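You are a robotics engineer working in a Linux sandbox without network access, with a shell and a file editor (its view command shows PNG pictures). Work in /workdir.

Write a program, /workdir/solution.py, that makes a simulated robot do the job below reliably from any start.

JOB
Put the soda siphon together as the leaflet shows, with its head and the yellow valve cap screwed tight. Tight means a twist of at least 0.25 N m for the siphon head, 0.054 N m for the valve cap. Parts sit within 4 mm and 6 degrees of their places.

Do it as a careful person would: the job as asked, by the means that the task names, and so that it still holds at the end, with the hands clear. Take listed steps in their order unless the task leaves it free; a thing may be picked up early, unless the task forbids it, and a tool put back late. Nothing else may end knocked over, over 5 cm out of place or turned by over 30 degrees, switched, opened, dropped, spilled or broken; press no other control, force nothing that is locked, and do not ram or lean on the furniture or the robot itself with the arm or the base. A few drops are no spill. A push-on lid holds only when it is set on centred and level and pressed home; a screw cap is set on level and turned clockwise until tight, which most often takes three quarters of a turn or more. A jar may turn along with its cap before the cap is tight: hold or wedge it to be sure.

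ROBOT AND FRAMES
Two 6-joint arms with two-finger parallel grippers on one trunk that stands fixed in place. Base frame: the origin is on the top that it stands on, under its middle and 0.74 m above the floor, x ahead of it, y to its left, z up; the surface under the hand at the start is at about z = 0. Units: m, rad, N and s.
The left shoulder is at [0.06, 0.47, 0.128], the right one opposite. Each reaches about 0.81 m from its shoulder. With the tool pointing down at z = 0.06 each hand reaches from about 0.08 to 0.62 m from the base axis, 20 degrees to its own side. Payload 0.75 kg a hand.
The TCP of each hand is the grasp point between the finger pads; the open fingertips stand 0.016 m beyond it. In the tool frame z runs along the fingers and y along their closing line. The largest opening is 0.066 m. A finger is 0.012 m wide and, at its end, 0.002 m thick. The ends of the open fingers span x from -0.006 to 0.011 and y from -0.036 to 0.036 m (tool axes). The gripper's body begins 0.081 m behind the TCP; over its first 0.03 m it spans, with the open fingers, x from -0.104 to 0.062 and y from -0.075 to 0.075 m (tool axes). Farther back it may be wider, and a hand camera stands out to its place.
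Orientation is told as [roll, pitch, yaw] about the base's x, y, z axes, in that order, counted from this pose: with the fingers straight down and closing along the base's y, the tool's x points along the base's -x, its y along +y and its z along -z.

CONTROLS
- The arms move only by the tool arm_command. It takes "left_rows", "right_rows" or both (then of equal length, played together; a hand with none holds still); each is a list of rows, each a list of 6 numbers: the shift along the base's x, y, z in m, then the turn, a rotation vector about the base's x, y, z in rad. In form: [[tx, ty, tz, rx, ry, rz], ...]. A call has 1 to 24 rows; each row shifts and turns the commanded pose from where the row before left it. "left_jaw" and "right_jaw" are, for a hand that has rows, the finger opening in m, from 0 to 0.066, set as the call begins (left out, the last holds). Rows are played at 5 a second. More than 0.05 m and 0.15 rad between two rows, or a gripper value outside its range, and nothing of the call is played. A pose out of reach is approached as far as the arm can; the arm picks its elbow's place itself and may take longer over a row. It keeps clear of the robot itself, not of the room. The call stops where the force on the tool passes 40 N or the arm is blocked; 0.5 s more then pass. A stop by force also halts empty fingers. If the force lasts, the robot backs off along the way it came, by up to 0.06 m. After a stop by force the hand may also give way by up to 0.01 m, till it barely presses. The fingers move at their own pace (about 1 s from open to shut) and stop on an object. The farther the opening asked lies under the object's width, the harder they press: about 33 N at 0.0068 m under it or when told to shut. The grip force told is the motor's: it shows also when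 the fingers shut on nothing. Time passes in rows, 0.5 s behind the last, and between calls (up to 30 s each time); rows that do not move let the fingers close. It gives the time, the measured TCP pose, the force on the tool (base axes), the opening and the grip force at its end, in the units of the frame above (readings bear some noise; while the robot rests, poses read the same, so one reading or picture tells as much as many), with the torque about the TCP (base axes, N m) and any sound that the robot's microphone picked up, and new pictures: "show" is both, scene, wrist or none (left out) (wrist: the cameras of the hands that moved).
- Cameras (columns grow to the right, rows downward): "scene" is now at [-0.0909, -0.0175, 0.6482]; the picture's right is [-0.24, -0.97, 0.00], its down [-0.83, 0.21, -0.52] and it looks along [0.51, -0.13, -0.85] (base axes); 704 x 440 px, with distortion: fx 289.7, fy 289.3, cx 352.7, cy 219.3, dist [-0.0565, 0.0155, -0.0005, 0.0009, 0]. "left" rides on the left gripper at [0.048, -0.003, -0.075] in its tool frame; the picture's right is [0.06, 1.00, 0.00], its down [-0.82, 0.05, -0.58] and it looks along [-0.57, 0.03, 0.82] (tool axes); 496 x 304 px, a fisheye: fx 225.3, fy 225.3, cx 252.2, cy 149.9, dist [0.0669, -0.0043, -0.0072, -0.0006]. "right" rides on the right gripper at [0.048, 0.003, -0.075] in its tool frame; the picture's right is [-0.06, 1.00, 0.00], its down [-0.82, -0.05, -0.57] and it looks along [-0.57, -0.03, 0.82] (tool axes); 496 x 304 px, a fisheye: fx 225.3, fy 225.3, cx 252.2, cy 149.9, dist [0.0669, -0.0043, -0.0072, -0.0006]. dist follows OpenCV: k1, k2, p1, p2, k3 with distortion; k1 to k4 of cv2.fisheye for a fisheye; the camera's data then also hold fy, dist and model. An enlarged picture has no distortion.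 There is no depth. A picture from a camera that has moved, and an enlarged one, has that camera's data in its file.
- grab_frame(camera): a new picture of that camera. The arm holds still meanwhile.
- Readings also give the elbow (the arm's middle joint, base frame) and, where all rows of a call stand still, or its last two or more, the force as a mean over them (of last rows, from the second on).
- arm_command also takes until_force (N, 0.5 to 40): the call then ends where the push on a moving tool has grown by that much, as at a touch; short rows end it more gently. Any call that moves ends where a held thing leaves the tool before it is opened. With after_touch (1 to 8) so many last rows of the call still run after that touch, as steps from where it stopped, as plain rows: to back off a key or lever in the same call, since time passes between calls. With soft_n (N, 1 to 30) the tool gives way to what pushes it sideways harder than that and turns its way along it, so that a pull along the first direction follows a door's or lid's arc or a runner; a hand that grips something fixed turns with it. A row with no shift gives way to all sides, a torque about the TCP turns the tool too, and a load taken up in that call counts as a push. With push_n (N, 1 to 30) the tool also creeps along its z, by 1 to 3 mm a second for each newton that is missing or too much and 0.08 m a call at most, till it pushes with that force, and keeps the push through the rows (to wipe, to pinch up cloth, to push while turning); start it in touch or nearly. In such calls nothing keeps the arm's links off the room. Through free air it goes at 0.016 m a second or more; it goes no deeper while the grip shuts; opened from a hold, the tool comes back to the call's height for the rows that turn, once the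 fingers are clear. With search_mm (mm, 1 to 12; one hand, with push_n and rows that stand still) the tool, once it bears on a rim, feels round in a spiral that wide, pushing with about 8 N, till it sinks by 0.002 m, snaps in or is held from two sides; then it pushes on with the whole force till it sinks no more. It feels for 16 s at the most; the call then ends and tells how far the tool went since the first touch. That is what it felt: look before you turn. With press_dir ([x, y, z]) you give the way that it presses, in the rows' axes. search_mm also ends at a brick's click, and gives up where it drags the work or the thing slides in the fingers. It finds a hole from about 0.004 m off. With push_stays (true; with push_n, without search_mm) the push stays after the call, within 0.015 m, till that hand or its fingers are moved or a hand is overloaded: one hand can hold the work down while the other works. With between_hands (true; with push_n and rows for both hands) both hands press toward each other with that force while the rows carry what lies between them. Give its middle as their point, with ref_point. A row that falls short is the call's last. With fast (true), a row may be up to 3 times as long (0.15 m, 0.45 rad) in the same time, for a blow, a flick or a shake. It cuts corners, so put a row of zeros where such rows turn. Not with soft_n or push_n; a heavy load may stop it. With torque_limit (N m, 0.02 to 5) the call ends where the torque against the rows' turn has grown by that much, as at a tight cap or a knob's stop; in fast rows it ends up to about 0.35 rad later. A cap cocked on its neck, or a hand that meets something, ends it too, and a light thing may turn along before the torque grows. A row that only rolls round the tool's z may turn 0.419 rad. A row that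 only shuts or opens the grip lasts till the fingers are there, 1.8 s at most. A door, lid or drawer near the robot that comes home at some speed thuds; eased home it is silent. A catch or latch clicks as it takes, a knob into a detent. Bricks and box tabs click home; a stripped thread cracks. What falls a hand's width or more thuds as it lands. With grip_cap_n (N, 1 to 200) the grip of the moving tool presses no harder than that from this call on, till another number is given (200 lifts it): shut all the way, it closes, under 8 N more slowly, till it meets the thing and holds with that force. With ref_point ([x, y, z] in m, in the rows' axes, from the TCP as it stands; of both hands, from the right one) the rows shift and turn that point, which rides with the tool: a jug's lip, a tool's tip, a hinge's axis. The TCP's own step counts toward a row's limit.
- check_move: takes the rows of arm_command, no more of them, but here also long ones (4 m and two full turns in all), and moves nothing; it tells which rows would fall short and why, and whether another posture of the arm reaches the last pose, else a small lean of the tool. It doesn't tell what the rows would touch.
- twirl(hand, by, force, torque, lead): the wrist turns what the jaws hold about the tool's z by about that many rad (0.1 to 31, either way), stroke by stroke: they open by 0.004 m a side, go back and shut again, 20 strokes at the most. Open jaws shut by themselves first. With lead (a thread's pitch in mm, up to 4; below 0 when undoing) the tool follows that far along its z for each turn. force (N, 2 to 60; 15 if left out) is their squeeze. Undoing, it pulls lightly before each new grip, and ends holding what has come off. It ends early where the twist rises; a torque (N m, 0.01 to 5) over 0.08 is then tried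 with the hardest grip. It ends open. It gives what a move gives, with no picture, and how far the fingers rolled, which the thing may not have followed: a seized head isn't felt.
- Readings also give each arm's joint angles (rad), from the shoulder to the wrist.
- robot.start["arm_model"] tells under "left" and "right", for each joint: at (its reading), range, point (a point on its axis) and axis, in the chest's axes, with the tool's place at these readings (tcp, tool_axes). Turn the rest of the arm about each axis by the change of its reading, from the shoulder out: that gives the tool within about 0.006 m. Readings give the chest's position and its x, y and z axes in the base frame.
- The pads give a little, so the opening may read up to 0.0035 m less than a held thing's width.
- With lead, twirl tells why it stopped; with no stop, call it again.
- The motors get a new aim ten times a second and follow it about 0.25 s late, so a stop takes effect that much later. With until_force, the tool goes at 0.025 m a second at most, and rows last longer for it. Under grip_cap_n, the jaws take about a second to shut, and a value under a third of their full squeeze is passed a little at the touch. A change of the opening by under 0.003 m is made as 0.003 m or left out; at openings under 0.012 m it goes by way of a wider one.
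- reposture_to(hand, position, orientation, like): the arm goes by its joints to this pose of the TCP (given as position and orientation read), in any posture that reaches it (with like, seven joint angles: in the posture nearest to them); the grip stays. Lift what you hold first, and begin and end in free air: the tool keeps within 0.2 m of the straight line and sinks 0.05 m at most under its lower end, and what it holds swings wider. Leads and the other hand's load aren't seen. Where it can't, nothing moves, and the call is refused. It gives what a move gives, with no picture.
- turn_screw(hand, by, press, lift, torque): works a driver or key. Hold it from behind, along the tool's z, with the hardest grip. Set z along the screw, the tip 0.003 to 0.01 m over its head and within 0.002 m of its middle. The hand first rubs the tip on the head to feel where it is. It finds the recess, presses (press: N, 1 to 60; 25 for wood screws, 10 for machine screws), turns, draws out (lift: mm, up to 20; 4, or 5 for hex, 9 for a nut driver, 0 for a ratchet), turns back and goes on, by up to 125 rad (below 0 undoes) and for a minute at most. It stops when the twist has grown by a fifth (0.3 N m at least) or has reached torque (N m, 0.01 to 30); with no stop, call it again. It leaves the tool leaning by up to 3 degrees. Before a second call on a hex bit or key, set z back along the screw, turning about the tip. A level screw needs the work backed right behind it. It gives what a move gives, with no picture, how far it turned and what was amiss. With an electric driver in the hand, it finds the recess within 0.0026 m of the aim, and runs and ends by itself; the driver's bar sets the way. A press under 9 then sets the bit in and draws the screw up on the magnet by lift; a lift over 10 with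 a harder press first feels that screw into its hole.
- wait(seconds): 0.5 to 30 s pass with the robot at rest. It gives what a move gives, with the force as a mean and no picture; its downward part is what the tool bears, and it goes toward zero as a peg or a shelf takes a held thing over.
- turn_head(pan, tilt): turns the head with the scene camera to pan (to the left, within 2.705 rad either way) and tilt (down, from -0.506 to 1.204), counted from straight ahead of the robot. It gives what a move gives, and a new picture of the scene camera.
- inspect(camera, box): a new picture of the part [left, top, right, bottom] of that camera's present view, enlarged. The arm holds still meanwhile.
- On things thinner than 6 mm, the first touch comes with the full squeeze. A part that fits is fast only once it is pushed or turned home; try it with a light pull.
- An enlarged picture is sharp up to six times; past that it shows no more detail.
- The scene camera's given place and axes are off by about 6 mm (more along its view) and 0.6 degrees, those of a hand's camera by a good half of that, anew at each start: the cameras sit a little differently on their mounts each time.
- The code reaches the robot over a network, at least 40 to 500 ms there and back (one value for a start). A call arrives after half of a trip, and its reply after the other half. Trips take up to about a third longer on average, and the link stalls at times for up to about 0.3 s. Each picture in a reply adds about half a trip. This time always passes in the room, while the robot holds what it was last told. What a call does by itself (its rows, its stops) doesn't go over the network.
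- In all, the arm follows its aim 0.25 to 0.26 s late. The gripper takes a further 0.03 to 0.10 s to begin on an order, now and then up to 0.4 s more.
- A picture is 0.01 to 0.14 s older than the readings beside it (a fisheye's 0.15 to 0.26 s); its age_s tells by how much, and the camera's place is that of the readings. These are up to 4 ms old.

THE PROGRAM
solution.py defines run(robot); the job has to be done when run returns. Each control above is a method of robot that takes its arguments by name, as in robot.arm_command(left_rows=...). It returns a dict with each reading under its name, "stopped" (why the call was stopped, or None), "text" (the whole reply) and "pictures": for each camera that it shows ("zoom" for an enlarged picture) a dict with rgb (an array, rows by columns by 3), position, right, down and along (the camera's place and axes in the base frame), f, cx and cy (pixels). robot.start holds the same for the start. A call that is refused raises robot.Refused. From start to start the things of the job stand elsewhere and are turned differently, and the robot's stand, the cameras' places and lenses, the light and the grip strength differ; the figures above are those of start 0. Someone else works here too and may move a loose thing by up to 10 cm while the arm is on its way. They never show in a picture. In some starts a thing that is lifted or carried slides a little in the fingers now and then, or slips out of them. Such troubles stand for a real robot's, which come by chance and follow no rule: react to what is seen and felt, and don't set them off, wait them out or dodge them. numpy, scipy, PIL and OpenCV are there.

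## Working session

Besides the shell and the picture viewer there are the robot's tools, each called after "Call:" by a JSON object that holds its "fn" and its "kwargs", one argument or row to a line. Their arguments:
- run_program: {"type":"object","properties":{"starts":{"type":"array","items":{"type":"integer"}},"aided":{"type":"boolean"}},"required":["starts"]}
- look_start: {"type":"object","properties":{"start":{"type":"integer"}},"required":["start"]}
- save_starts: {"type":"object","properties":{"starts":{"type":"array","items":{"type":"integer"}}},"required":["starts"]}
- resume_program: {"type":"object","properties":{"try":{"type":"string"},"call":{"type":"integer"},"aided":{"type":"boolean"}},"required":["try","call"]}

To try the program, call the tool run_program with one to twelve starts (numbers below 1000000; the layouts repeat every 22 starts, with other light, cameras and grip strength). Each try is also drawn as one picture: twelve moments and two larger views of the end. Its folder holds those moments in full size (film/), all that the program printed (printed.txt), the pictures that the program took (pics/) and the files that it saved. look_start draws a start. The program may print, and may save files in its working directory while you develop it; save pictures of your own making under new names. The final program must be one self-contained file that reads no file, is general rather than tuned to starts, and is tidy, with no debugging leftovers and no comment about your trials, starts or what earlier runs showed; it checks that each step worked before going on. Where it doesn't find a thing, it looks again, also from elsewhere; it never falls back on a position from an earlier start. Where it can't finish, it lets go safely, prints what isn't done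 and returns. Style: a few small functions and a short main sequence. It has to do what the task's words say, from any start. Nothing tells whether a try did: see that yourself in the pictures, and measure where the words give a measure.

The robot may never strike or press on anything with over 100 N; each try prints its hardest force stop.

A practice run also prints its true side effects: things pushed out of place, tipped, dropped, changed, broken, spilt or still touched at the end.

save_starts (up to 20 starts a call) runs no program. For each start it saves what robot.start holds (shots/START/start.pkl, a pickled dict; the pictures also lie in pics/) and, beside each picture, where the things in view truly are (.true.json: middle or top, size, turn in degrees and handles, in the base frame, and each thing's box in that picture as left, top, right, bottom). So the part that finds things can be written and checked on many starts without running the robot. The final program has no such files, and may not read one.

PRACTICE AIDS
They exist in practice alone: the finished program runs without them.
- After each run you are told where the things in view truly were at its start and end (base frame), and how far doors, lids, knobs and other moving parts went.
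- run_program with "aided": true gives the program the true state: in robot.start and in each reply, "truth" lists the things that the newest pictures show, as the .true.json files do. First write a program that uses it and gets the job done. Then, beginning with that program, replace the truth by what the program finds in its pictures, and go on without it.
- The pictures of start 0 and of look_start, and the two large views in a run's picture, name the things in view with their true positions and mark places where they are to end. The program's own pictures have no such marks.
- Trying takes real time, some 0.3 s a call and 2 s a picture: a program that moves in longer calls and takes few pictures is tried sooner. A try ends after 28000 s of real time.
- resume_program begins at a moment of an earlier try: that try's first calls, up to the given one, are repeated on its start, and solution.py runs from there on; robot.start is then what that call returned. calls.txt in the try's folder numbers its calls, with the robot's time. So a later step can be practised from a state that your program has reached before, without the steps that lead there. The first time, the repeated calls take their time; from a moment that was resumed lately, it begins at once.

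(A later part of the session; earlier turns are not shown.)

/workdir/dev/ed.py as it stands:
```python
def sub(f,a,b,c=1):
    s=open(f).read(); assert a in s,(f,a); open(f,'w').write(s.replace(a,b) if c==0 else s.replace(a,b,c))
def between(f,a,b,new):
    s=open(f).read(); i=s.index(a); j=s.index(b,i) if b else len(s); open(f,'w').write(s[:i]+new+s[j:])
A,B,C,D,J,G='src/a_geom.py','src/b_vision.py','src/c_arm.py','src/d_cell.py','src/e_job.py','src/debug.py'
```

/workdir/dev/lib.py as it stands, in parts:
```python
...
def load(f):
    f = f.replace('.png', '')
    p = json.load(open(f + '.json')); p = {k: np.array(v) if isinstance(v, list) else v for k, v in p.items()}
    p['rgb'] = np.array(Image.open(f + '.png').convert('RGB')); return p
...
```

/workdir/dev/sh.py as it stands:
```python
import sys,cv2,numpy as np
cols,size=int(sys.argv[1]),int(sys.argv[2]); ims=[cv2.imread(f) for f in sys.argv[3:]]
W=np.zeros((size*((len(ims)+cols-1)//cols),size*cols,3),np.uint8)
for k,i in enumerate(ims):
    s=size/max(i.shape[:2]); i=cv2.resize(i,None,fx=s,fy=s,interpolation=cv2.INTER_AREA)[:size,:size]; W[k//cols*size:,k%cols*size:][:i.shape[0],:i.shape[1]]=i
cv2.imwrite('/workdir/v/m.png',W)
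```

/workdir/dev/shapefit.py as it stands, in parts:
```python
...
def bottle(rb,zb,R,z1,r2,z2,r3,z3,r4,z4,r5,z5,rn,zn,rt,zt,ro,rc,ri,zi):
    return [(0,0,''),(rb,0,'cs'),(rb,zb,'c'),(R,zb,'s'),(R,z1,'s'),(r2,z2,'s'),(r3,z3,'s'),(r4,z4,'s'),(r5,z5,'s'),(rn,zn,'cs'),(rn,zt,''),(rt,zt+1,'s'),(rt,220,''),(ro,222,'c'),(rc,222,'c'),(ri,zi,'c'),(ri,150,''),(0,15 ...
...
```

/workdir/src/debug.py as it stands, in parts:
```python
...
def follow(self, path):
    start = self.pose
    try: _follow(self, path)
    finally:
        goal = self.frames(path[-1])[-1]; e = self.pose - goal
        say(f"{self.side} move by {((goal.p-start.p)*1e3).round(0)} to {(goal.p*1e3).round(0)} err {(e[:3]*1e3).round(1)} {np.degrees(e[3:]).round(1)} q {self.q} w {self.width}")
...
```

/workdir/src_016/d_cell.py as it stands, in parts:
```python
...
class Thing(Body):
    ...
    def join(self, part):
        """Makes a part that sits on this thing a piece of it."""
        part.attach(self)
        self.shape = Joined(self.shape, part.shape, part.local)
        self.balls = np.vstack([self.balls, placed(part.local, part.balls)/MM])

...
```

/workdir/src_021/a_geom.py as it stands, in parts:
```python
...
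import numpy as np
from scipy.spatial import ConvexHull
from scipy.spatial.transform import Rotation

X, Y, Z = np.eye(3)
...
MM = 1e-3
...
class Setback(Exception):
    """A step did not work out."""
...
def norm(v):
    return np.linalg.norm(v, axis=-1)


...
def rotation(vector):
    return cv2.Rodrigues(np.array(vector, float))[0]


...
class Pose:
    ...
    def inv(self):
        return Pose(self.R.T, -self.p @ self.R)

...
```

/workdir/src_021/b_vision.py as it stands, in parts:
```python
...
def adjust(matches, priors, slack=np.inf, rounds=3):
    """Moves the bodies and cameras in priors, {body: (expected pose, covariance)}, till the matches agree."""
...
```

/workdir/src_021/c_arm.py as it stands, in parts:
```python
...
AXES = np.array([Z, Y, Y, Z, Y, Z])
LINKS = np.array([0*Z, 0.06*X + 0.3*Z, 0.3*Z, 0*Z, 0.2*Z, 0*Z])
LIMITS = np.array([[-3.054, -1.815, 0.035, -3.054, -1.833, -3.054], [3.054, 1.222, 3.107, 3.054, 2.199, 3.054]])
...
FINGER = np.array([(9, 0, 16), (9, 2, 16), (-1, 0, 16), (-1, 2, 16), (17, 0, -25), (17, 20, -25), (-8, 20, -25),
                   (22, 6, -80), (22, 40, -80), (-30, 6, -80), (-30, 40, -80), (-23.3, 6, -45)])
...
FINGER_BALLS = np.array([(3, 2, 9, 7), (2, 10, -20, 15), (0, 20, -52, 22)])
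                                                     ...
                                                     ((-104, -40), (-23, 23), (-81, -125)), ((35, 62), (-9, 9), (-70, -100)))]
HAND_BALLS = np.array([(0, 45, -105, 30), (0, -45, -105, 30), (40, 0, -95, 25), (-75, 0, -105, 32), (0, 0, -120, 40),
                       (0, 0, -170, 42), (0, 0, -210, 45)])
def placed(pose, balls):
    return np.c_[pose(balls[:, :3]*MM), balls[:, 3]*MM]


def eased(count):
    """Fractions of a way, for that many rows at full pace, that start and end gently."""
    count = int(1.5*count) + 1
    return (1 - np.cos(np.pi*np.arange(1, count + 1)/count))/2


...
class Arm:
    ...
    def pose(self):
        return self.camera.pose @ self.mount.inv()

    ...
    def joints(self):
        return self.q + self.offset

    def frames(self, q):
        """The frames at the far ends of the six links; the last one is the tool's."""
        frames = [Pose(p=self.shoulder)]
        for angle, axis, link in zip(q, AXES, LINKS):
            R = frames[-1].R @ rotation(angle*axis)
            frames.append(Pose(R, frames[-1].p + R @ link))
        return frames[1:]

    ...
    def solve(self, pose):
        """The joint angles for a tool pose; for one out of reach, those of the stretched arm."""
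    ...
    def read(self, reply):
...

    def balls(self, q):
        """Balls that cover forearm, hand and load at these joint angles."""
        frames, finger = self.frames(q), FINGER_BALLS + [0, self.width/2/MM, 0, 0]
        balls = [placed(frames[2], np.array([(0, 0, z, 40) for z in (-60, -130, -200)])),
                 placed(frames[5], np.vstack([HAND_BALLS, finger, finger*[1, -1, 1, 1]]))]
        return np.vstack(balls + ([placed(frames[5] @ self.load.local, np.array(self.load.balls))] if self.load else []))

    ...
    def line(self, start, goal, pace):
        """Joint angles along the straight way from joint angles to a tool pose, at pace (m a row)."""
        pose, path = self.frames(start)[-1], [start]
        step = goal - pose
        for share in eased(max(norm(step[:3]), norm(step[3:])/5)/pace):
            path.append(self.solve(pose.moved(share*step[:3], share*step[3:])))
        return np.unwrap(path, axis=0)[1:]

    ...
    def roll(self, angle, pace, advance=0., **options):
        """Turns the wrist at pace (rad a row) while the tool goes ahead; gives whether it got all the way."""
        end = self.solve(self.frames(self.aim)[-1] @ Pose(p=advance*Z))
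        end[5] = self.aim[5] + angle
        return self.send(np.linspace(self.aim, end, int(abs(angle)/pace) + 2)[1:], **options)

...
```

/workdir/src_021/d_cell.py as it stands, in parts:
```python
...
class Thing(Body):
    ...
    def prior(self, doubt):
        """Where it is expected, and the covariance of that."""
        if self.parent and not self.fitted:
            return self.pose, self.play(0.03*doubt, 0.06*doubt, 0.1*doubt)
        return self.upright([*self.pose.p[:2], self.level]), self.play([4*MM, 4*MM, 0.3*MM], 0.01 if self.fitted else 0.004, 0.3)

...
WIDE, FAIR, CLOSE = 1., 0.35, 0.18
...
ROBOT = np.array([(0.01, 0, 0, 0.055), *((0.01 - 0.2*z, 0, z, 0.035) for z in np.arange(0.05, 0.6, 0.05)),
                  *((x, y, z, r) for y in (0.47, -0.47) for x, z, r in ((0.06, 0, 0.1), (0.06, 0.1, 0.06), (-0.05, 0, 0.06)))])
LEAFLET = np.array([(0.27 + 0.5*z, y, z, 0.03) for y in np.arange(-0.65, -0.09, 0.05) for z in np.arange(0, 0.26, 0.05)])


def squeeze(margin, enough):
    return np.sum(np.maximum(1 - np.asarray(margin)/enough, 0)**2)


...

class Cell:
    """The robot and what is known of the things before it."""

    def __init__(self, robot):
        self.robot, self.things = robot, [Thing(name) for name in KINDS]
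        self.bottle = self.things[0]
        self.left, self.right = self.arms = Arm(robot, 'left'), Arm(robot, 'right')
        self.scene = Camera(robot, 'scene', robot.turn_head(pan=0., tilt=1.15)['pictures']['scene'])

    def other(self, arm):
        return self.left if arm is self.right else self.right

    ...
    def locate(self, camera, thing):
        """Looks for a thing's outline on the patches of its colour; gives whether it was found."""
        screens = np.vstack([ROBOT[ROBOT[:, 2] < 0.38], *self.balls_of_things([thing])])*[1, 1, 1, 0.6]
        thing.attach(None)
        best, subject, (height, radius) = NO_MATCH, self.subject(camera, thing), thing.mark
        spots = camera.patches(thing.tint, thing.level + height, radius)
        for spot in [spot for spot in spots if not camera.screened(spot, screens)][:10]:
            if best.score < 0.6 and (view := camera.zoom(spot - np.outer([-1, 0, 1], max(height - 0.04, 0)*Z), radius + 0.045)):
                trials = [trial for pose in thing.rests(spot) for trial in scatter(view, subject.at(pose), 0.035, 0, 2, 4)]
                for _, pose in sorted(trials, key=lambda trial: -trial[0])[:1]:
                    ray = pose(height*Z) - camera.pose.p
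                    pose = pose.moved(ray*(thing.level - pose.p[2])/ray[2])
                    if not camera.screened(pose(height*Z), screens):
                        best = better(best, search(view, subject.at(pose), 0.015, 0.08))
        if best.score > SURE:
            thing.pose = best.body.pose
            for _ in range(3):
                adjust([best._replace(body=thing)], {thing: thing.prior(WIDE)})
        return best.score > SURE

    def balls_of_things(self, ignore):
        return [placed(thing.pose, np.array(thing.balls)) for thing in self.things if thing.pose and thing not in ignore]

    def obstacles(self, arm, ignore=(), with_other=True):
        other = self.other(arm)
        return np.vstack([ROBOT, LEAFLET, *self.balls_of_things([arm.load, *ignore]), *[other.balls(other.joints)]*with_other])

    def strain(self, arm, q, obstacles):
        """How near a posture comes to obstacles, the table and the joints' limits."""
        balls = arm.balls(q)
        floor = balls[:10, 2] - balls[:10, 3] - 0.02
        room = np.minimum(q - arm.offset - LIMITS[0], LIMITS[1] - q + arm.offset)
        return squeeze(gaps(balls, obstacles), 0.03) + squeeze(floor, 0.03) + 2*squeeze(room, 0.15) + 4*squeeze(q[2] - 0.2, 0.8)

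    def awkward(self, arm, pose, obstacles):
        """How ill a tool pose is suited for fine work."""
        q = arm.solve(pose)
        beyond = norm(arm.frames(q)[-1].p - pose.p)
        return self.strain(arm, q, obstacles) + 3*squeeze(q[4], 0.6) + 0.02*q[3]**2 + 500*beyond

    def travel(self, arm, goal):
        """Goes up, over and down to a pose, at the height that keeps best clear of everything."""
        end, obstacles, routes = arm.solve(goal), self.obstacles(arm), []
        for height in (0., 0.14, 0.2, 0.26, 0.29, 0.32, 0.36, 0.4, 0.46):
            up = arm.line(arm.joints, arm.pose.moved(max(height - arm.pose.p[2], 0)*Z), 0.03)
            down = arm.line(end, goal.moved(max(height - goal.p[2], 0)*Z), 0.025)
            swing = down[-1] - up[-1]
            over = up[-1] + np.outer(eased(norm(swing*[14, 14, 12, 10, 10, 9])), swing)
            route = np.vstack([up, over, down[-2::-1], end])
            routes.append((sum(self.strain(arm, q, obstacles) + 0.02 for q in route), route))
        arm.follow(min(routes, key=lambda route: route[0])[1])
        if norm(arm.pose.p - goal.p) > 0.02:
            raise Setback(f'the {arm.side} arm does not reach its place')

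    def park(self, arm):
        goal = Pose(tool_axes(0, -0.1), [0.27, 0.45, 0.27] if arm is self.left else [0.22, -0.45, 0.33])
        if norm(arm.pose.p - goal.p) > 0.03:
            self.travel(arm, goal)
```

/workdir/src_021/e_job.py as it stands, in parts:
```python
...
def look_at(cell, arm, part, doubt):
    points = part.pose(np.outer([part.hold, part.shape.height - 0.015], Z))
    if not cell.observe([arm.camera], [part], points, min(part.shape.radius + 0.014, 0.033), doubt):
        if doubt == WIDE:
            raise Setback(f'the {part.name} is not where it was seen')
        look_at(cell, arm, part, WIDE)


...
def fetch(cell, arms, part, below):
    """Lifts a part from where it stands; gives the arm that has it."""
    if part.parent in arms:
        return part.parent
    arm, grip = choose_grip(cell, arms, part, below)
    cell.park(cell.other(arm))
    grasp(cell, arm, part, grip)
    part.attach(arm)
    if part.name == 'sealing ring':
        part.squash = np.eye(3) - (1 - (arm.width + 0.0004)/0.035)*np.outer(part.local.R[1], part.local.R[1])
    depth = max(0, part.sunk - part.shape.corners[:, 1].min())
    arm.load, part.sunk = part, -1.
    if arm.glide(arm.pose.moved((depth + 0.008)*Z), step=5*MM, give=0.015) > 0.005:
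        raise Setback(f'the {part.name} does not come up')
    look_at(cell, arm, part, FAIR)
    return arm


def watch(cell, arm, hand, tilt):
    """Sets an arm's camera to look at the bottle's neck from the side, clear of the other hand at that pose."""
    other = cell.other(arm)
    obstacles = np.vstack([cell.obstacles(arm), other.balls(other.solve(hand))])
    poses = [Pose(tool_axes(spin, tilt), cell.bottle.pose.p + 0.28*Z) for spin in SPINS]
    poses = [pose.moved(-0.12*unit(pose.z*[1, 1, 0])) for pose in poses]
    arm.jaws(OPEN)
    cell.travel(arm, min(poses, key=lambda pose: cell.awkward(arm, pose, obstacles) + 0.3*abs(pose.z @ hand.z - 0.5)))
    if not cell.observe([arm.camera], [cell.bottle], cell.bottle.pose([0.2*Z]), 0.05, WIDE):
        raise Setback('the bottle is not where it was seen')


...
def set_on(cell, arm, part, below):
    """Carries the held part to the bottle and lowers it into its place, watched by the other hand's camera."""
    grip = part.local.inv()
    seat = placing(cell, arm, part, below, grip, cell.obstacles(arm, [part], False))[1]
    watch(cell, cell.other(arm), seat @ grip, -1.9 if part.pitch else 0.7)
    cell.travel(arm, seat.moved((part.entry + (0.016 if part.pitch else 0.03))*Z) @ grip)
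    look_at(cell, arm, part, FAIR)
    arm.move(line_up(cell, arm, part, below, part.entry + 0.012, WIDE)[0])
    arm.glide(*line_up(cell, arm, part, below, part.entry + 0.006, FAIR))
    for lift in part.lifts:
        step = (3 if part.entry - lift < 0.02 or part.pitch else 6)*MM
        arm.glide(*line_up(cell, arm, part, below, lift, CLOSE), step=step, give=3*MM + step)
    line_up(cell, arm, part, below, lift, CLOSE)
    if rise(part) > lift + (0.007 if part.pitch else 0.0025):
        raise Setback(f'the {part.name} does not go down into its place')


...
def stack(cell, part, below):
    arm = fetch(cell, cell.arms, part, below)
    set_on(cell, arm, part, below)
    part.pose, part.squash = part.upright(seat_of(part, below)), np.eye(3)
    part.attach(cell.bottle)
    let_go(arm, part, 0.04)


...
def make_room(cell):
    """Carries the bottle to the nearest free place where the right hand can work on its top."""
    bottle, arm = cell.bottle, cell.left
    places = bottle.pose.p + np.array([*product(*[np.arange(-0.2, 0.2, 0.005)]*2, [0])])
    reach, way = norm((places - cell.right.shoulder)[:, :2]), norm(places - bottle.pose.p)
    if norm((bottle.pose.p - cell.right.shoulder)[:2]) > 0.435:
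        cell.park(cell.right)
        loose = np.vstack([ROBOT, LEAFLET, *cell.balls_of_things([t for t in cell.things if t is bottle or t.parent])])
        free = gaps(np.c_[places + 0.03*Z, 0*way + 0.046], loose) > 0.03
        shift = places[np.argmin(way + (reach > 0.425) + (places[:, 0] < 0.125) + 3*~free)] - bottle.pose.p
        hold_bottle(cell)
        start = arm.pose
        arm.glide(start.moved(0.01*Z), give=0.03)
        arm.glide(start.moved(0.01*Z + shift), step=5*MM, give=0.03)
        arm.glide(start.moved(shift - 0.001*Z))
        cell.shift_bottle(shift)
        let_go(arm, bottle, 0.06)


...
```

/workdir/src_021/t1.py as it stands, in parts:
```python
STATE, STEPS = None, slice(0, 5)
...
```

View /workdir/runs/021_start23/film.png

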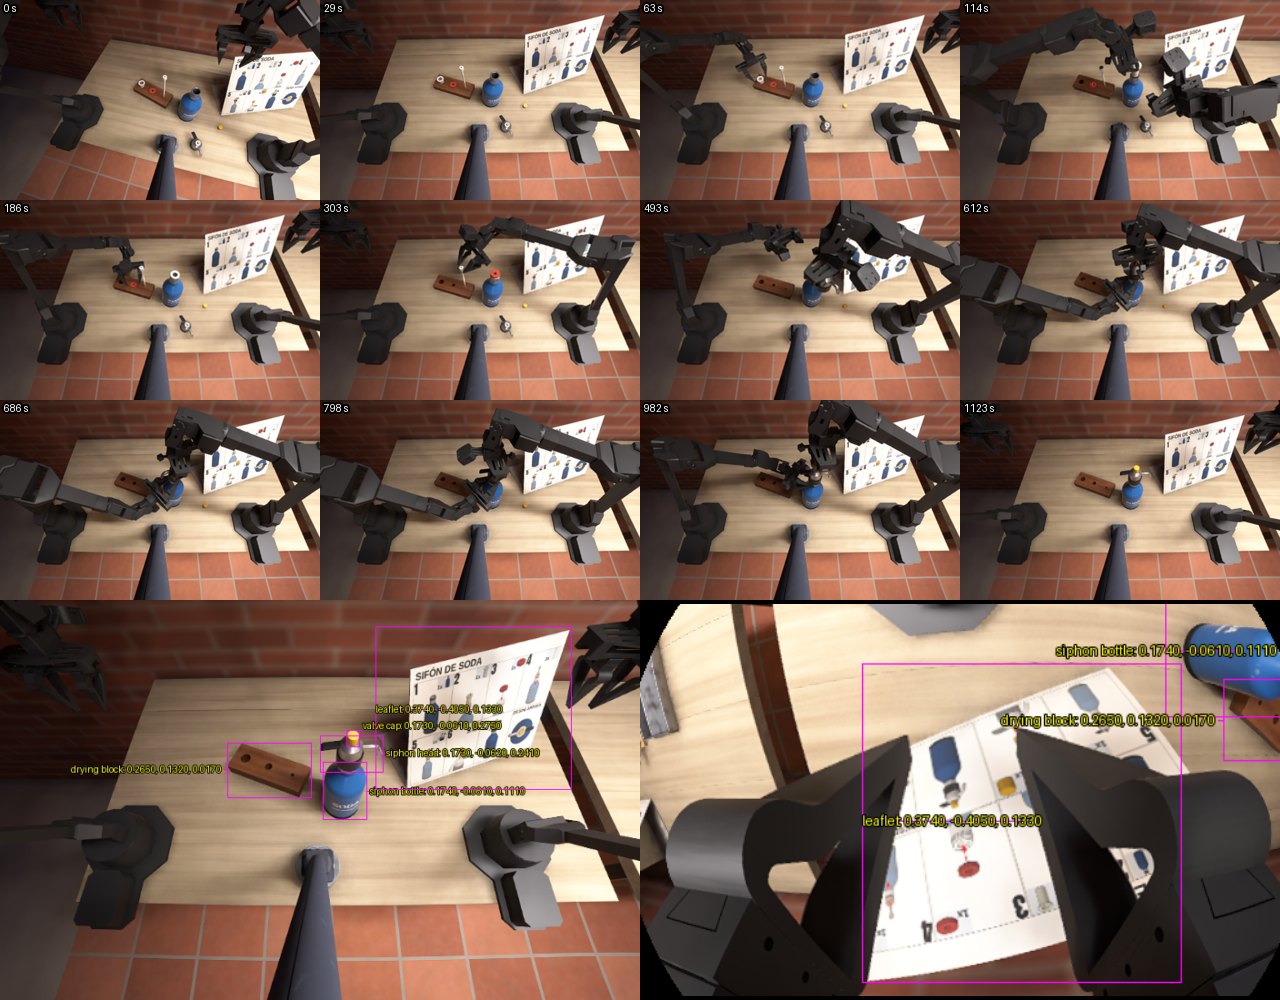

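```bash
cd /workdir; nproc; cat build.sh; cat > dev/dry.py <<'E'
"""Kinematic dry run of the job on saved starts: reports the least clearances of all moves."""
import sys, json, glob, pickle, inspect, numpy as np
from multiprocessing import Pool
SRC=''.join(open(f'/workdir/src/{n}.py').read() for n in ('a_geom','b_vision','c_arm','d_cell','e_job'))
def box(a,b,c,n=5):
    g=np.stack(np.meshgrid(*[np.linspace(*s,max(2,int(abs(s[1]-s[0])/12)+1)) for s in (a,b,c)]),-1).reshape(-1,3); return g
def dry(k, verbose=False, tweak=None):
    G=dict(STATE=None,STEPS=slice(0,5),say=lambda *a:None,tell=lambda *a:None,checkpoint=lambda *a:None)
    exec(SRC,G); g=type('g',(),{}); [setattr(g,a,staticmethod(b) if callable(b) and not isinstance(b,type) else b) for a,b in G.items() if not a.startswith('__')]
    Pose,Arm,Cell,Z=g.Pose,g.Arm,g.Cell,g.Z
    start=pickle.load(open(f'/workdir/shots/{k}/start.pkl','rb'))
    T={}
    for f in glob.glob(f'/workdir/shots/{k}/pics/*.true.json'):
        t=json.load(open(f)); t=t['things'] if isinstance(t,dict) else t; T.update({x['name']:x for x in t})
    T['bottle']=T['siphon bottle']; T.setdefault('drying block',dict(T['sealing ring']))
    class R:
        def turn_head(s,**k): return start
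        def wait(s,**k): return start
    R.start=start
    S=dict(cell=None,res={},t=0,strokes=0)
    G['lead']=lambda q,w: np.zeros(6)
    HAND=np.vstack([box((-22,22),(-75,75),(-72,-108)),box((-28,28),(-28,28),(-81,-230)),box((-104,-40),(-23,23),(-81,-125)),box((35,62),(-9,9),(-70,-100))])*1e-3
    F=g.FINGER.astype(float); F=np.vstack([F[i]+(F[j]-F[i])*s for i in range(len(F)) for j in range(i) for s in (0,.25,.5,.75,1)])*1e-3
    def pts(arm):
        fr=arm.frames(arm.q); f=F+[0,arm.width/2,0]
        P=[fr[5](np.vstack([HAND,f,f*[1,-1,1]])), fr[2](box((-28,28),(-28,28),(0,-300))*1e-3), fr[0](g.rotation(arm.q[1]*g.Y).dot(box((-25,45),(-45,45),(50,320)).T).T*1e-3)]
        return np.vstack(P)
    def frame(n): t=T[n]; return Pose(g.rotation(np.radians(t['yaw'])*Z),[*t['centre'][:2],0])
    def sdbox(p,h): d=np.abs(p)-h; return g.norm(np.maximum(d,0))+np.minimum(d.max(1),0)
    from scipy.spatial import cKDTree
    def record(arm):
        cell=S['cell']; fs=[f.function for f in inspect.stack(0)[2:14]]
        lab=[f for f in fs if f not in ('send','drive','follow','move','glide','<genexpr>','attempt','run','dry','fit_part','<module>','mapstar','worker','_bootstrap','_launch','__init__','job','<listcomp>','<lambda>')][:3]
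        part=S.get('part'); P=pts(arm); out={}
        if arm.load and 'travel' in lab:
            c=arm.load.shape.corners; P=np.vstack([P,arm.load.pose(np.vstack([np.c_[c[:,0]*np.cos(a),c[:,0]*np.sin(a),c[:,1]] for a in np.arange(0,6.2,.8)]))])
        trav='travel' in lab
        if trav or 'get_ready' in lab: out['table']=P[:,2].min()
        else: out['table']=P[:len(HAND),2].min()
        B=sdbox(frame('drying block').inv()(P if trav else P[:len(HAND)]),[.105,.04,.034]); out['block']=B.min()
        L=frame('leaflet').inv()(P); out['leaflet']=np.maximum(np.maximum(np.abs(L[:,0])-.21,L[:,2]-.265),(np.abs(L[:,1])-.096*(1-L[:,2]/.265))*.94).min()
        out['mast']=(g.norm(P[:,None]-g.ROBOT[:12,:3])-g.ROBOT[:12,3]).min()
        out['arm']=cKDTree(pts(cell.other(arm))).query(P)[0].min()
        for t in cell.things:
            if t.pose and t is not arm.load:
                own=(t is part or t.parent and (part is None or True) and not trav or t is cell.bottle and not trav)
                Q=P[:len(HAND)] if own and not trav else P
                b=g.placed(t.pose,np.array(t.balls)); out[t.name.split()[-1]]=(g.norm(Q[:,None]-b[:,:3])-b[:,3]).min()
        out['limit']=(np.minimum(arm.q-g.LIMITS[0],g.LIMITS[1]-arm.q).min()-.02)*.3
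        for n,v in out.items():
            key=(part and part.name.split()[-1],arm.side[0],'<'.join(lab),n)
            S['res'][key]=min(S['res'].get(key,9),v)
    def send(self,aims,**o):
        for a in aims:
            if np.abs(a-self.q).max()>1e-9 or self.side+'_jaw' in o:
                self.q=self.aim=np.array(a,float); self.camera.pose=self.frames(self.q)[-1]@self.mount
                if self.load: self.load.follow()
                record(self)
            S['t']+=.2
        if self.side+'_jaw' in o:
            w=o[self.side+'_jaw']; self.width=w or S['w']
        self.reply={'stopped':None,self.side+'_wrist_torque':[0,0,0]}; return True
    Arm.send=send; Arm.calibrate=lambda s:None
    def glide(self,goal,*a,**k):
        self.follow(self.line(self.joints,goal,.02)); return g.norm(self.pose.p-goal.p)
    Arm.glide=glide
    _clamp=G['clamp']
    def clamp(arm,part,*a): S['w']=part.width-.001; _clamp(arm,part,*a)
    G['clamp']=clamp
    def stroke(arm,part):
        arm.roll(G['STROKE']-arm.aim[5],.3); S['strokes']+=1; return S['strokes']%3==0
    G['stroke']=stroke
    Cell.observe=lambda s,c,things,*a,**k:[(0,t) for t in things]
    def locate(self,cam,thing,*a):
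        t=T[thing.name]; thing.pose=Pose(g.rotation(np.radians(t['yaw']+90)*Z),[*t['centre'][:2],thing.level]); return True
    Cell.locate=locate
    _init=Cell.__init__
    def init(s,r): S['cell']=s; _init(s,r)
    Cell.__init__=init
    _fit=G['fit_part']
    def fit_part(cell,part,*a): S['part']=part; _fit(cell,part,*a)
    G['fit_part']=fit_part
    msgs=[]; G['print']=lambda *a: msgs.append(' '.join(map(str,a)))
    if tweak: tweak(G,T,S)
    G['run'](R())
    b=S['cell'].bottle.pose.p[:2]-T['bottle']['centre'][:2]
    s=f"{k}: t{S['t']:.0f} bottle moved {np.round(b*1e3)} {msgs}"
    for key,v in S['res'].items():
        if v<LIM and not (key[3]=='limit' and v>0): s+=f"\n      {key[0]} {key[1]} {key[2]} {key[3]} {v*1e3:.0f}"
    return s
LIM=float(sys.argv[1])*1e-3 if len(sys.argv)>1 and __name__=='__main__' else .01
if __name__=='__main__':
    ks=[int(a) for a in sys.argv[2:]] or list(range(22))
    with Pool(4) as p:
        for s in p.imap(dry,ks): print(s,flush=True)
E
export OMP_NUM_THREADS=1 OPENBLAS_NUM_THREADS=1; time python3 dev/dry.py 8 2>&1 | head -150
```

```text
2
#!/bin/bash
# build.sh main-part [debug...] -> solution.py
cd /workdir; cat src/a_geom.py src/b_vision.py src/c_arm.py src/d_cell.py "$@" > solution.py; python3 -m py_compile solution.py && wc -l solution.py
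0: t406 bottle moved [-0. -0.] []
      tube r travel<set_on<stack arm 5
      tube r travel<set_on<stack ring 2
      head l travel<grasp<hold_bottle table -1
      head l travel<grasp<hold_bottle block -15
      cap l travel<park<fetch head 4
      cap l travel<grasp<hold_bottle arm 2
      cap l travel<grasp<hold_bottle head 7
1: t424 bottle moved [ 0. -0.] []
      tube r travel<set_on<stack bottle 4
      tube r travel<set_on<stack sleeve 1
      tube r travel<set_on<stack ring -7
      head l travel<grasp<hold_bottle block -6
      cap l travel<park<fetch head 2
      cap l travel<grasp<hold_bottle table 5
      cap l travel<grasp<hold_bottle block -15
      cap l travel<park<back_off head 6
2: t402 bottle moved [-0.  0.] []
      tube l travel<watch<set_on arm 1
      tube l travel<watch<set_on limit -23
      tube r travel<set_on<stack arm 4
      cap l travel<grasp<hold_bottle head 6
3: t419 bottle moved [-0. -0.] []
      tube r travel<set_on<stack arm 2
      head l travel<grasp<hold_bottle block -25
      head l travel<grasp<hold_bottle bottle 4
      cap l travel<park<fetch head 5
      cap l travel<grasp<hold_bottle block -25
      cap l travel<grasp<hold_bottle bottle 4
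      cap l travel<park<back_off head 5
4: t416 bottle moved [ -5. -15.] []
      tube l travel<watch<set_on arm 2
      tube r travel<set_on<stack arm 2
      tube r travel<set_on<stack ring 0
      head r travel<grasp<fetch bottle 5
      head r grasp<fetch<screw bottle -14
      head r jaws<clamp<clamp bottle -14
      head r fetch<screw bottle -14
      head r travel<park<make_room bottle -14
5: t407 bottle moved [0. 0.] []
      head l travel<grasp<hold_bottle table -3
      head l travel<grasp<hold_bottle block -7
      cap l travel<park<fetch head 3
      cap l travel<grasp<hold_bottle arm 6
      cap l travel<grasp<hold_bottle head 4
6: t424 bottle moved [0. 0.] []
      tube l travel<watch<set_on mast 3
      tube l travel<watch<set_on arm 1
      tube r travel<set_on<stack arm 1
      tube r travel<set_on<stack ring 8
      head l travel<park<fetch mast 7
      head l travel<grasp<hold_bottle table 8
      head l travel<grasp<hold_bottle block -26
      head l travel<grasp<hold_bottle bottle -2
      cap l travel<grasp<hold_bottle table 8
      cap l travel<grasp<hold_bottle block -26
      cap l travel<grasp<hold_bottle bottle -2
7: t415 bottle moved [  5. -30.] []
      tube l travel<set_on<stack ring 3
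8: t390 bottle moved [-0. -0.] []
      tube r travel<grasp<fetch mast 6
      tube l travel<watch<set_on arm 3
      tube r travel<set_on<stack arm 0
      tube r travel<set_on<stack bottle -19
      tube r travel<set_on<stack sleeve -14
      tube r travel<set_on<stack ring -16
9: t412 bottle moved [-0. -0.] []
      tube r travel<set_on<stack sleeve 6
      tube r travel<set_on<stack ring -4
      head l travel<grasp<hold_bottle table -7
      head l travel<grasp<hold_bottle block -34
      cap l travel<grasp<hold_bottle head 6
10: t397 bottle moved [-0.  0.] []
      tube r travel<set_on<stack bottle 2
      tube r travel<set_on<stack sleeve 1
      tube r travel<set_on<stack ring -6
      cap l travel<grasp<hold_bottle head 6
11: t402 bottle moved [-0. -0.] []
      tube r travel<set_on<stack ring 8
      head l travel<grasp<hold_bottle table 3
      head l travel<grasp<hold_bottle head 3
      cap l travel<grasp<hold_bottle head 6
12: t396 bottle moved [-0.  0.] []
      tube l travel<watch<set_on arm 0
      tube l travel<watch<set_on limit -23
      tube r travel<set_on<stack arm 3
      cap l travel<grasp<hold_bottle head 6
13: t446 bottle moved [-30. -60.] []
      tube r travel<set_on<stack ring 6
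      head l travel<grasp<hold_bottle table 5
      head l travel<grasp<hold_bottle bottle 0
      head l make_room<screw bottle -1
      cap l travel<park<fetch head 6
      cap l travel<grasp<hold_bottle table 5
      cap l travel<grasp<hold_bottle bottle 0
      cap l travel<park<back_off head 6
14: t389 bottle moved [0. 0.] []
      tube l travel<watch<set_on mast 5
      tube l travel<watch<set_on arm 1
      tube l travel<watch<set_on limit -23
      tube r travel<set_on<stack arm 1
      head l travel<park<fetch mast 5
      head r grasp<fetch<screw bottle 7
      head r jaws<clamp<clamp bottle 7
      head r fetch<screw bottle 7
      head r travel<set_on<screw bottle 7
15: t422 bottle moved [0. 0.] []
      tube r travel<grasp<fetch mast 4
      tube l travel<watch<set_on arm 3
      tube r travel<set_on<stack arm 4
      tube r travel<set_on<stack bottle 6
      tube r travel<set_on<stack sleeve 4
      tube r travel<set_on<stack ring -4
16: t396 bottle moved [-0.  0.] []
      tube r travel<grasp<fetch mast 5
      tube r travel<set_on<stack arm 8
      tube r travel<set_on<stack ring 4
17: t403 bottle moved [-0.  0.] []
      tube r travel<set_on<stack ring 1
      head l travel<grasp<hold_bottle table 3
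      head l travel<grasp<hold_bottle block -26
      head l travel<grasp<hold_bottle head 4
      cap l travel<grasp<hold_bottle head 6
18: t414 bottle moved [0. 0.] []
      tube l travel<watch<set_on arm 3
      tube r travel<set_on<stack arm 5
      tube r travel<set_on<stack ring 7
      cap l travel<grasp<hold_bottle table 6
      cap l travel<grasp<hold_bottle block -20
      cap l travel<grasp<hold_bottle bottle 0
19: t394 bottle moved [0. 0.] []
      tube l travel<watch<set_on arm 0
      tube r travel<set_on<stack arm 3
      cap l travel<grasp<hold_bottle head 6
20: t406 bottle moved [0. 0.] []
      tube l travel<watch<set_on arm 1
      tube l travel<watch<set_on limit -23
      tube r travel<set_on<stack arm 7
      head r grasp<fetch<screw bottle 3
      head r jaws<clamp<clamp bottle 3
      head r fetch<screw bottle 3
      head r travel<set_on<screw bottle 3
      head l travel<grasp<hold_bottle table -9
      head l travel<grasp<hold_bottle block -32
21: t426 bottle moved [  0. -55.] []
      tube l travel<watch<set_on arm 1
      tube r travel<set_on<stack ring 0
      cap l travel<grasp<hold_bottle head 6
real	4m54.750s
user	9m25.714s
sys	0m12.211s
```

```bash
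cd /workdir; for s in 23 26 29 30 43; do echo == $s; grep -v "stops so far" runs/021_start$s/log.txt | sed -n '/checkpoint valve cap/,$p' | grep -E "pull|roll q6|\] q6" | cut -c24-220; done; grep -h -i "side\|broke\|crush" runs/021*/printed.txt | head
```

```text
== 23
roll q6 -0.759 lag 0.008 T 0.01 True
roll q6 1.141 lag 0.008 T 0.01 True
roll q6 2.793 lag 0.007 T 0.04 True
q6 2.793 lag 0.007 T 0.04 LT -0.07 Fz 5.2 z 269.3 w 0.0178 ([0.27, 0.288], -16.0, 0) -86.0
roll q6 -0.905 lag 0.008 T 0.04 True
roll q6 0.995 lag 0.009 T 0.08 True
roll q6 2.794 lag 0.006 T 0.04 True
q6 2.794 lag 0.006 T 0.04 LT -0.11 Fz 0.9 z 268.2 w 0.0189 ([0.268, 0.286], 26.0, 0) -85.0
roll q6 -0.910 lag 0.010 T -0.02 True
roll q6 0.994 lag 0.006 T 0.03 True
roll q6 2.794 lag 0.006 T 0.06 True
q6 2.794 lag 0.006 T 0.06 LT -0.01 Fz 6.4 z 267.1 w 0.0189 ([0.267, 0.285], 69.0, 0) -84.0
roll q6 -0.898 lag 0.003 T 0.1 True
roll q6 -0.210 lag 0.000 T -0.1 False
pull q6 -0.123 [0, 0, 0.07, 0.09, 0.17, 0.2, 0.15, 0.11, 0.18, 0.18]
q6 -0.123 lag 0.019 T 0.18 LT -0.04 Fz 0.6 z 266.0 w 0.0189 ([0.266, 0.284], -63.0, 0) -84.0
== 26
roll q6 -0.977 lag 0.001 T 0.0 True
roll q6 0.926 lag -0.002 T 0.01 True
roll q6 2.799 lag 0.001 T -0.06 True
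q6 2.799 lag 0.001 T -0.06 LT 0.05 Fz -9.3 z 269.2 w 0.0188 ([0.269, 0.288], 163.0, 0) -110.0
roll q6 -0.902 lag -0.005 T 0.05 True
roll q6 0.996 lag -0.003 T 0.02 True
roll q6 2.805 lag -0.005 T 0.02 True
q6 2.805 lag -0.005 T 0.02 LT 0.04 Fz -1.6 z 268.1 w 0.0188 ([0.268, 0.286], -155.0, 0) -110.0
roll q6 -0.903 lag -0.007 T 0.05 True
roll q6 0.991 lag -0.001 T 0.02 True
roll q6 2.803 lag -0.003 T 0.03 True
q6 2.803 lag -0.003 T 0.03 LT 0.08 Fz 3.1 z 267.0 w 0.0179 ([0.267, 0.285], -105.0, 0) -111.0
roll q6 -0.912 lag -0.005 T 0.05 True
roll q6 -0.421 lag 0.000 T -0.13 False
pull q6 -0.383 [0, 0, 0.04, 0.12, 0.11, 0.2, 0.32]
q6 -0.383 lag 0.027 T 0.32 LT -0.3 Fz 0.7 z 266.0 w 0.0181 ([0.267, 0.286], 127.0, 1) -111.0
== 29
roll q6 -0.885 lag 0.008 T 0.04 True
roll q6 1.017 lag 0.006 T 0.07 True
roll q6 2.789 lag 0.011 T 0.03 True
q6 2.789 lag 0.011 T 0.03 LT -0.02 Fz -9.7 z 269.0 w 0.0179 ([0.27, 0.288], 169.0, 0) -129.0
roll q6 -0.910 lag 0.012 T 0.07 True
roll q6 0.996 lag 0.006 T 0.03 True
roll q6 2.792 lag 0.008 T 0.02 True
q6 2.792 lag 0.008 T 0.02 LT 0.04 Fz -0.7 z 267.8 w 0.0179 ([0.268, 0.286], -146.0, 0) -129.0
roll q6 -0.909 lag 0.013 T 0.02 True
roll q6 0.992 lag 0.012 T 0.02 True
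roll q6 2.785 lag 0.015 T 0.02 True
q6 2.785 lag 0.015 T 0.02 LT 0.02 Fz 4.3 z 266.7 w 0.0189 ([0.267, 0.285], -103.0, 0) -129.0
roll q6 -0.906 lag 0.010 T 0.04 True
roll q6 -0.389 lag 0.000 T -0.15 False
pull q6 -0.323 [0, 0, 0.0, 0.03, 0.07, 0.19, 0.14, 0.21, 0.21]
q6 -0.323 lag 0.027 T 0.21 LT -0.09 Fz 0.5 z 265.9 w 0.0179 ([0.266, 0.284], 125.0, 0) -130.0
== 30
roll q6 -0.979 lag 0.006 T 0.02 True
roll q6 0.919 lag 0.008 T 0.02 True
roll q6 2.794 lag 0.006 T 0.02 True
q6 2.794 lag 0.006 T 0.02 LT 0.08 Fz -0.3 z 269.2 w 0.0187 ([0.269, 0.288], -55.0, 0) -64.0
roll q6 -0.913 lag 0.013 T -0.01 True
roll q6 0.988 lag 0.013 T 0.06 True
roll q6 2.782 lag 0.018 T 0.0 True
q6 2.782 lag 0.018 T 0.0 LT -0.03 Fz 0.1 z 268.1 w 0.0178  -65.0
roll q6 -0.913 lag 0.013 T 0.0 True
roll q6 0.987 lag 0.013 T -0.03 True
roll q6 2.788 lag 0.012 T 0.07 True
q6 2.788 lag 0.012 T 0.07 LT 0.04 Fz -1.9 z 267.1 w 0.0187  -66.0
roll q6 -0.913 lag 0.019 T 0.07 True
roll q6 -0.539 lag 0.000 T -0.09 False
pull q6 -0.250 [0, 0, 0.0, 0.11, 0.14, 0.18, 0.15, 0.14, 0.19, 0.16, 0.18, 0.13, 0.16, 0.13, 0.16, 0.13, 0.11, 0.16, 0.17, 0.12, 0.15, 0.16, 0.1, 0.12, 0.16, 0.13]
roll q6 1.010 lag 0.000 T -0.12 False
pull q6 1.058 [0, 0, 0.1, 0.15, 0.17, 0.18, 0.26]
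q6 1.058 lag 0.017 T 0.26 LT -0.22 Fz -2.7 z 266.0 w 0.0176 ([0.266, 0.285], -101.0, 0) -72.0
== 43
roll q6 -0.854 lag 0.001 T 0.03 True
roll q6 1.047 lag 0.001 T 0.09 True
roll q6 2.800 lag 0.000 T 0.03 True
q6 2.800 lag 0.000 T 0.03 LT -0.01 Fz -3.3 z 270.1 w 0.019 ([0.272, 0.29], 92.0, 0) -126.0
roll q6 -0.906 lag -0.000 T 0.0 True
roll q6 0.990 lag 0.004 T 0.03 True
roll q6 2.791 lag 0.009 T 0.04 True
q6 2.791 lag 0.009 T 0.04 LT 0.05 Fz -4.3 z 269.0 w 0.018 ([0.27, 0.288], 130.0, 0) -127.0
roll q6 -0.891 lag -0.000 T 0.02 True
roll q6 1.005 lag 0.005 T 0.03 True
roll q6 2.792 lag 0.008 T 0.04 True
q6 2.792 lag 0.008 T 0.04 LT -0.02 Fz -0.1 z 267.8 w 0.0187 ([0.268, 0.286], 171.0, 0) -127.0
roll q6 -0.900 lag 0.007 T 0.03 True
roll q6 0.999 lag 0.009 T 0.04 True
roll q6 2.792 lag 0.008 T 0.01 True
q6 2.792 lag 0.008 T 0.01 LT 0.02 Fz -7.6 z 266.6 w 0.0187 ([0.267, 0.285], -146.0, 0) -128.0
roll q6 -0.904 lag 0.008 T 0.06 True
roll q6 -0.209 lag 0.000 T -0.15 False
pull q6 -0.115 [0, 0, 0.07, 0.06, 0.18, 0.15, 0.13, 0.09, 0.1, 0.18, 0.18]
q6 -0.115 lag 0.025 T 0.18 LT -0.11 Fz 0.0 z 265.9 w 0.0187 ([0.266, 0.285], 75.0, 0) -128.0
```

```bash
cd /workdir; python3 - <<'E'
exec(open('dev/ed.py').read())
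sub(A,"from scipy.spatial import ConvexHull\n","from scipy.spatial import ConvexHull\nfrom scipy.spatial.distance import cdist\n")
# ---- arm
between(C,"    def balls(self, q):","    def send(",'''    def balls(self, postures):
        """For each row of joint angles, the balls that cover forearm, hand and load."""
        finger = FINGER_BALLS + [0, self.width/2/MM, 0, 0]
        balls = np.vstack([HAND_BALLS, finger, finger*[1, -1, 1, 1]])*MM
        balls = np.vstack([balls, placed(self.load.local, self.load.balls)]) if self.load else balls
        balls, riders = np.tile(np.vstack([FOREARM_BALLS*MM, balls]), (len(postures), 1, 1)), len(FOREARM_BALLS)
        for joint in range(5, -1, -1):
            turns = Rotation.from_rotvec(np.outer(postures[:, joint], -AXES[joint])).as_matrix()
            moved = balls[:, riders*(joint > 2):, :3]
            moved[:] = (moved + LINKS[joint]) @ turns
        return balls + np.r_[self.shoulder, 0]

''')
sub(C,"HAND_BALLS = np","FOREARM_BALLS = np.array([(0, 0, z, 40) for z in (-60, -130, -200)])\nHAND_BALLS = np")
sub(C,"    return np.c_[pose(balls[:, :3]*MM), balls[:, 3]*MM]","    return np.array([(*pose(np.multiply(centre, MM)), radius*MM) for *centre, radius in balls])")
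# ---- cell
between(D,"def squeeze(","class Cell",'''def squeeze(margin, enough, power=4):
    return np.maximum(1 - margin/enough, 0)**power


def gaps(balls, obstacles):
    """How far each of the balls is from the nearest obstacle."""
    nearest = (cdist(balls[..., :3].reshape(-1, 3), obstacles[:, :3]) - obstacles[:, 3]).min(1)
    return nearest.reshape(balls.shape[:-1]) - balls[..., 3]


''')
sub(D,"LEAFLET = np.array([(0.27 + 0.5*z, y, z, 0.03) for y in np.arange(-0.65, -0.09, 0.05) for z in np.arange(0, 0.26, 0.05)])",
"""LEAFLET = [(0.27 + 0.5*z, y, z, 0.03) for y in np.arange(-0.65, -0.09, 0.05) for z in np.arange(0, 0.26, 0.05)]
TABLE_TOP = (0.2, 0, -1000, 1000)
BLOCK = [(x, y, 8, 30) for x, y in product((-20, 20), repeat=2)]
BENDS = np.sin(np.pi*np.outer(np.linspace(0, 1, 40), range(1, 6)))/np.arange(1, 6)**1.5
ROWS_PER_RAD = np.array([14, 14, 12, 10, 10, 9])""")
sub(D,"        self.bottle = self.things[0]\n","        self.bottle, self.fixed, self.dice = self.things[0], np.vstack([ROBOT, LEAFLET]), np.random.default_rng(0)\n")
between(D,"    def balls_of_things(","    def park(",'''    def balls_of_things(self, ignore):
        return [placed(thing.pose, thing.balls) for thing in self.things if thing.pose and thing not in ignore]

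    def obstacles(self, arm, ignore=(), with_other=True):
        other = self.other(arm)
        balls = self.balls_of_things([arm.load, other.load, *ignore]) + [other.balls(other.joints[None])[0]]*with_other
        return np.vstack([TABLE_TOP, self.fixed, *balls])

    def strain(self, arm, postures, obstacles):
        """How near each posture comes to obstacles, to the joints' limits and to a straight elbow or wrist."""
        room = np.c_[postures - arm.offset - LIMITS[0], LIMITS[1] - postures + arm.offset, postures[:, [2, 4]] - 0.2]
        return 3*squeeze(gaps(arm.balls(postures), obstacles), 0.04).sum(1) + 3*squeeze(room, 0.2).sum(1)

    def awkward(self, arm, pose, obstacles):
        """How ill a tool pose is suited for fine work."""
        q = arm.solve(pose)
        beyond, swing = norm(arm.frames(q)[-1].p - pose.p), 0.02*q[3]**2 + 0.05*(q[3] - arm.q[3])**2
        return self.strain(arm, q[None], obstacles)[0] + 4*squeeze(q[2], 1, 2) + 3*squeeze(q[4], 0.6, 2) + swing + 500*beyond

    def route(self, arm, end, obstacles):
        """Joint angles on a way to these: the straight one, bent by ever finer trials till it keeps clear."""
        straight, mean, size = np.linspace(arm.joints, end, len(BENDS)), np.zeros((5, 6)), np.full((5, 6), 0.6)
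        for count in [400] + [100]*24:
            bends = self.dice.normal(mean, size, (count, 5, 6))
            bends[0] = mean
            routes = straight + BENDS @ bends
            strains = self.strain(arm, routes.reshape(-1, 6), obstacles).reshape(count, -1)
            costs = ((strains + 0.03)*norm(np.gradient(routes, axis=1)*ROWS_PER_RAD)).sum(1)
            best = bends[np.argsort(costs)[:10]]
            mean, size = best.mean(0), 0.6*size + 0.4*best.std(0)
        return routes[costs.argmin()]

    def travel(self, arm, goal):
        obstacles = self.obstacles(arm)
        route = self.route(arm, arm.solve(goal), obstacles)
        room = gaps(arm.balls(route), obstacles).min(1)
        if room.min() < min(room[0], room[-1], 0.012) - 0.004:
            raise Setback(f'the {arm.side} arm finds no clear way')
        way = np.cumsum(norm(np.diff(route, axis=0, prepend=route[:1])*ROWS_PER_RAD))
        arm.follow(np.transpose([np.interp(eased(way[-1])*way[-1], way, angles) for angles in route.T]))
        if norm(arm.pose.p - goal.p) > 0.02:
            raise Setback(f'the {arm.side} arm does not reach its place')

''')
sub(D,"""                adjust([best._replace(body=thing)], {thing: thing.prior(WIDE)})
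""","""                adjust([best._replace(body=thing)], {thing: thing.prior(WIDE)})
            if thing.sunk > -1:
                self.fixed = np.vstack([self.fixed, placed(Pose(p=thing.pose.p*[1, 1, 0]), BLOCK)])
""")
# ---- job
sub(J,"other.balls(other.solve(hand))])","other.balls(other.solve(hand)[None])[0]])")
sub(J,"""    watch(cell, cell.other(arm), seat @ grip, -1.9 if part.pitch else 0.7)
    cell.travel(arm, seat.moved((part.entry + (0.016 if part.pitch else 0.03))*Z) @ grip)
    look_at(cell, arm, part, FAIR)
""","""    cell.travel(arm, seat.moved((part.entry + (0.016 if part.pitch else 0.03))*Z) @ grip)
    watch(cell, cell.other(arm), seat @ grip, -1.9 if part.pitch else 0.7)
    look_at(cell, arm, part, FAIR)
""")
sub(J,"np.vstack([ROBOT, LEAFLET, *cell.bal","np.vstack([cell.fixed, *cell.bal")
sub(J,"(depth + 0.008)*Z","(depth + 0.015)*Z")
s=open('dev/dry.py').read()
s=s.replace("[*t['centre'][:2],thing.level]); return True","[*t['centre'][:2],thing.level])\n        if thing.sunk>-1: self.fixed=np.vstack([self.fixed,g.placed(Pose(p=thing.pose.p*[1,1,0]),g.BLOCK)])\n        return True")
s=s.replace("Pool(4)","Pool(2)")
s=s.replace("inspect.stack(0)[2:14]]","STACK()[2:14]]").replace("f.function for f in","f for f in")
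s=s.replace("def dry(","def STACK():\n    f=sys._getframe(1); r=[]\n    while f: r.append(f.f_code.co_name); f=f.f_back\n    return r\ndef dry(")
s=s.replace("    G['run'](R())","    import time; t0=time.process_time(); _route=Cell.route\n    def route(*a):\n        t=time.process_time(); r=_route(*a); S['c']=S.get('c',0)+time.process_time()-t; return r\n    Cell.route=route\n    G['run'](R())")
s=s.replace("t{S['t']:.0f}","t{S['t']:.0f} cpu {time.process_time()-t0:.0f} route {S['c']:.0f}")
open('dev/dry.py','w').write(s)
E
export OMP_NUM_THREADS=1 OPENBLAS_NUM_THREADS=1; time python3 dev/dry.py 15 1 8 2>&1 | head -150
```

```text
1: t378 cpu 72 route 51 bottle moved [-0. -0.] []
      ring r travel<watch<set_on leaflet 6
      cap r travel<grasp<fetch head 4
      cap r travel<set_on<screw head 13
      cap r travel<park<back_off cap 15
8: t361 cpu 71 route 51 bottle moved [ 0. -0.] []
      cap r travel<grasp<fetch head 4
      cap r travel<set_on<screw head 13
      cap r travel<park<back_off cap 15
real	1m25.897s
user	1m57.096s
sys	0m27.250s
```

```bash
cd /workdir; ls runs/021_start24/pics | grep -v json | awk -F_ '$1>=100' | tr '\n' ' ' | cut -c1-600; echo; python3 dev/sh.py 4 380 runs/021_start24/o38[2-9]_scene_head.jpg runs/021_start24/o39[01]_scene_head.jpg runs/021_start24/o39[5-9]_left_head.jpg runs/021_start24/o40[0-4]_left_head.jpg
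```

```text
105_zoom.png 106_zoom.png 107_zoom.png 116_zoom.png 117_zoom.png 118_zoom.png 126_zoom.png 127_zoom.png 128_zoom.png 133_zoom.png 134_zoom.png 135_zoom.png 146_zoom.png 150_zoom.png 162_zoom.png 170_zoom.png 178_zoom.png 184_zoom.png 186_zoom.png 187_zoom.png 188_zoom.png 191_zoom.png 192_zoom.png 193_zoom.png 203_zoom.png 204_zoom.png 205_zoom.png 214_zoom.png 215_zoom.png 216_zoom.png 220_zoom.png 221_zoom.png 222_zoom.png 231_zoom.png 234_zoom.png 253_zoom.png 266_zoom.png 271_zoom.png 276_zoom.png 278_zoom.png 279_zoom.png 282_zoom.png 283_zoom.png 297_zoom.png 298_zoom.png 316_zoom.png 31
```

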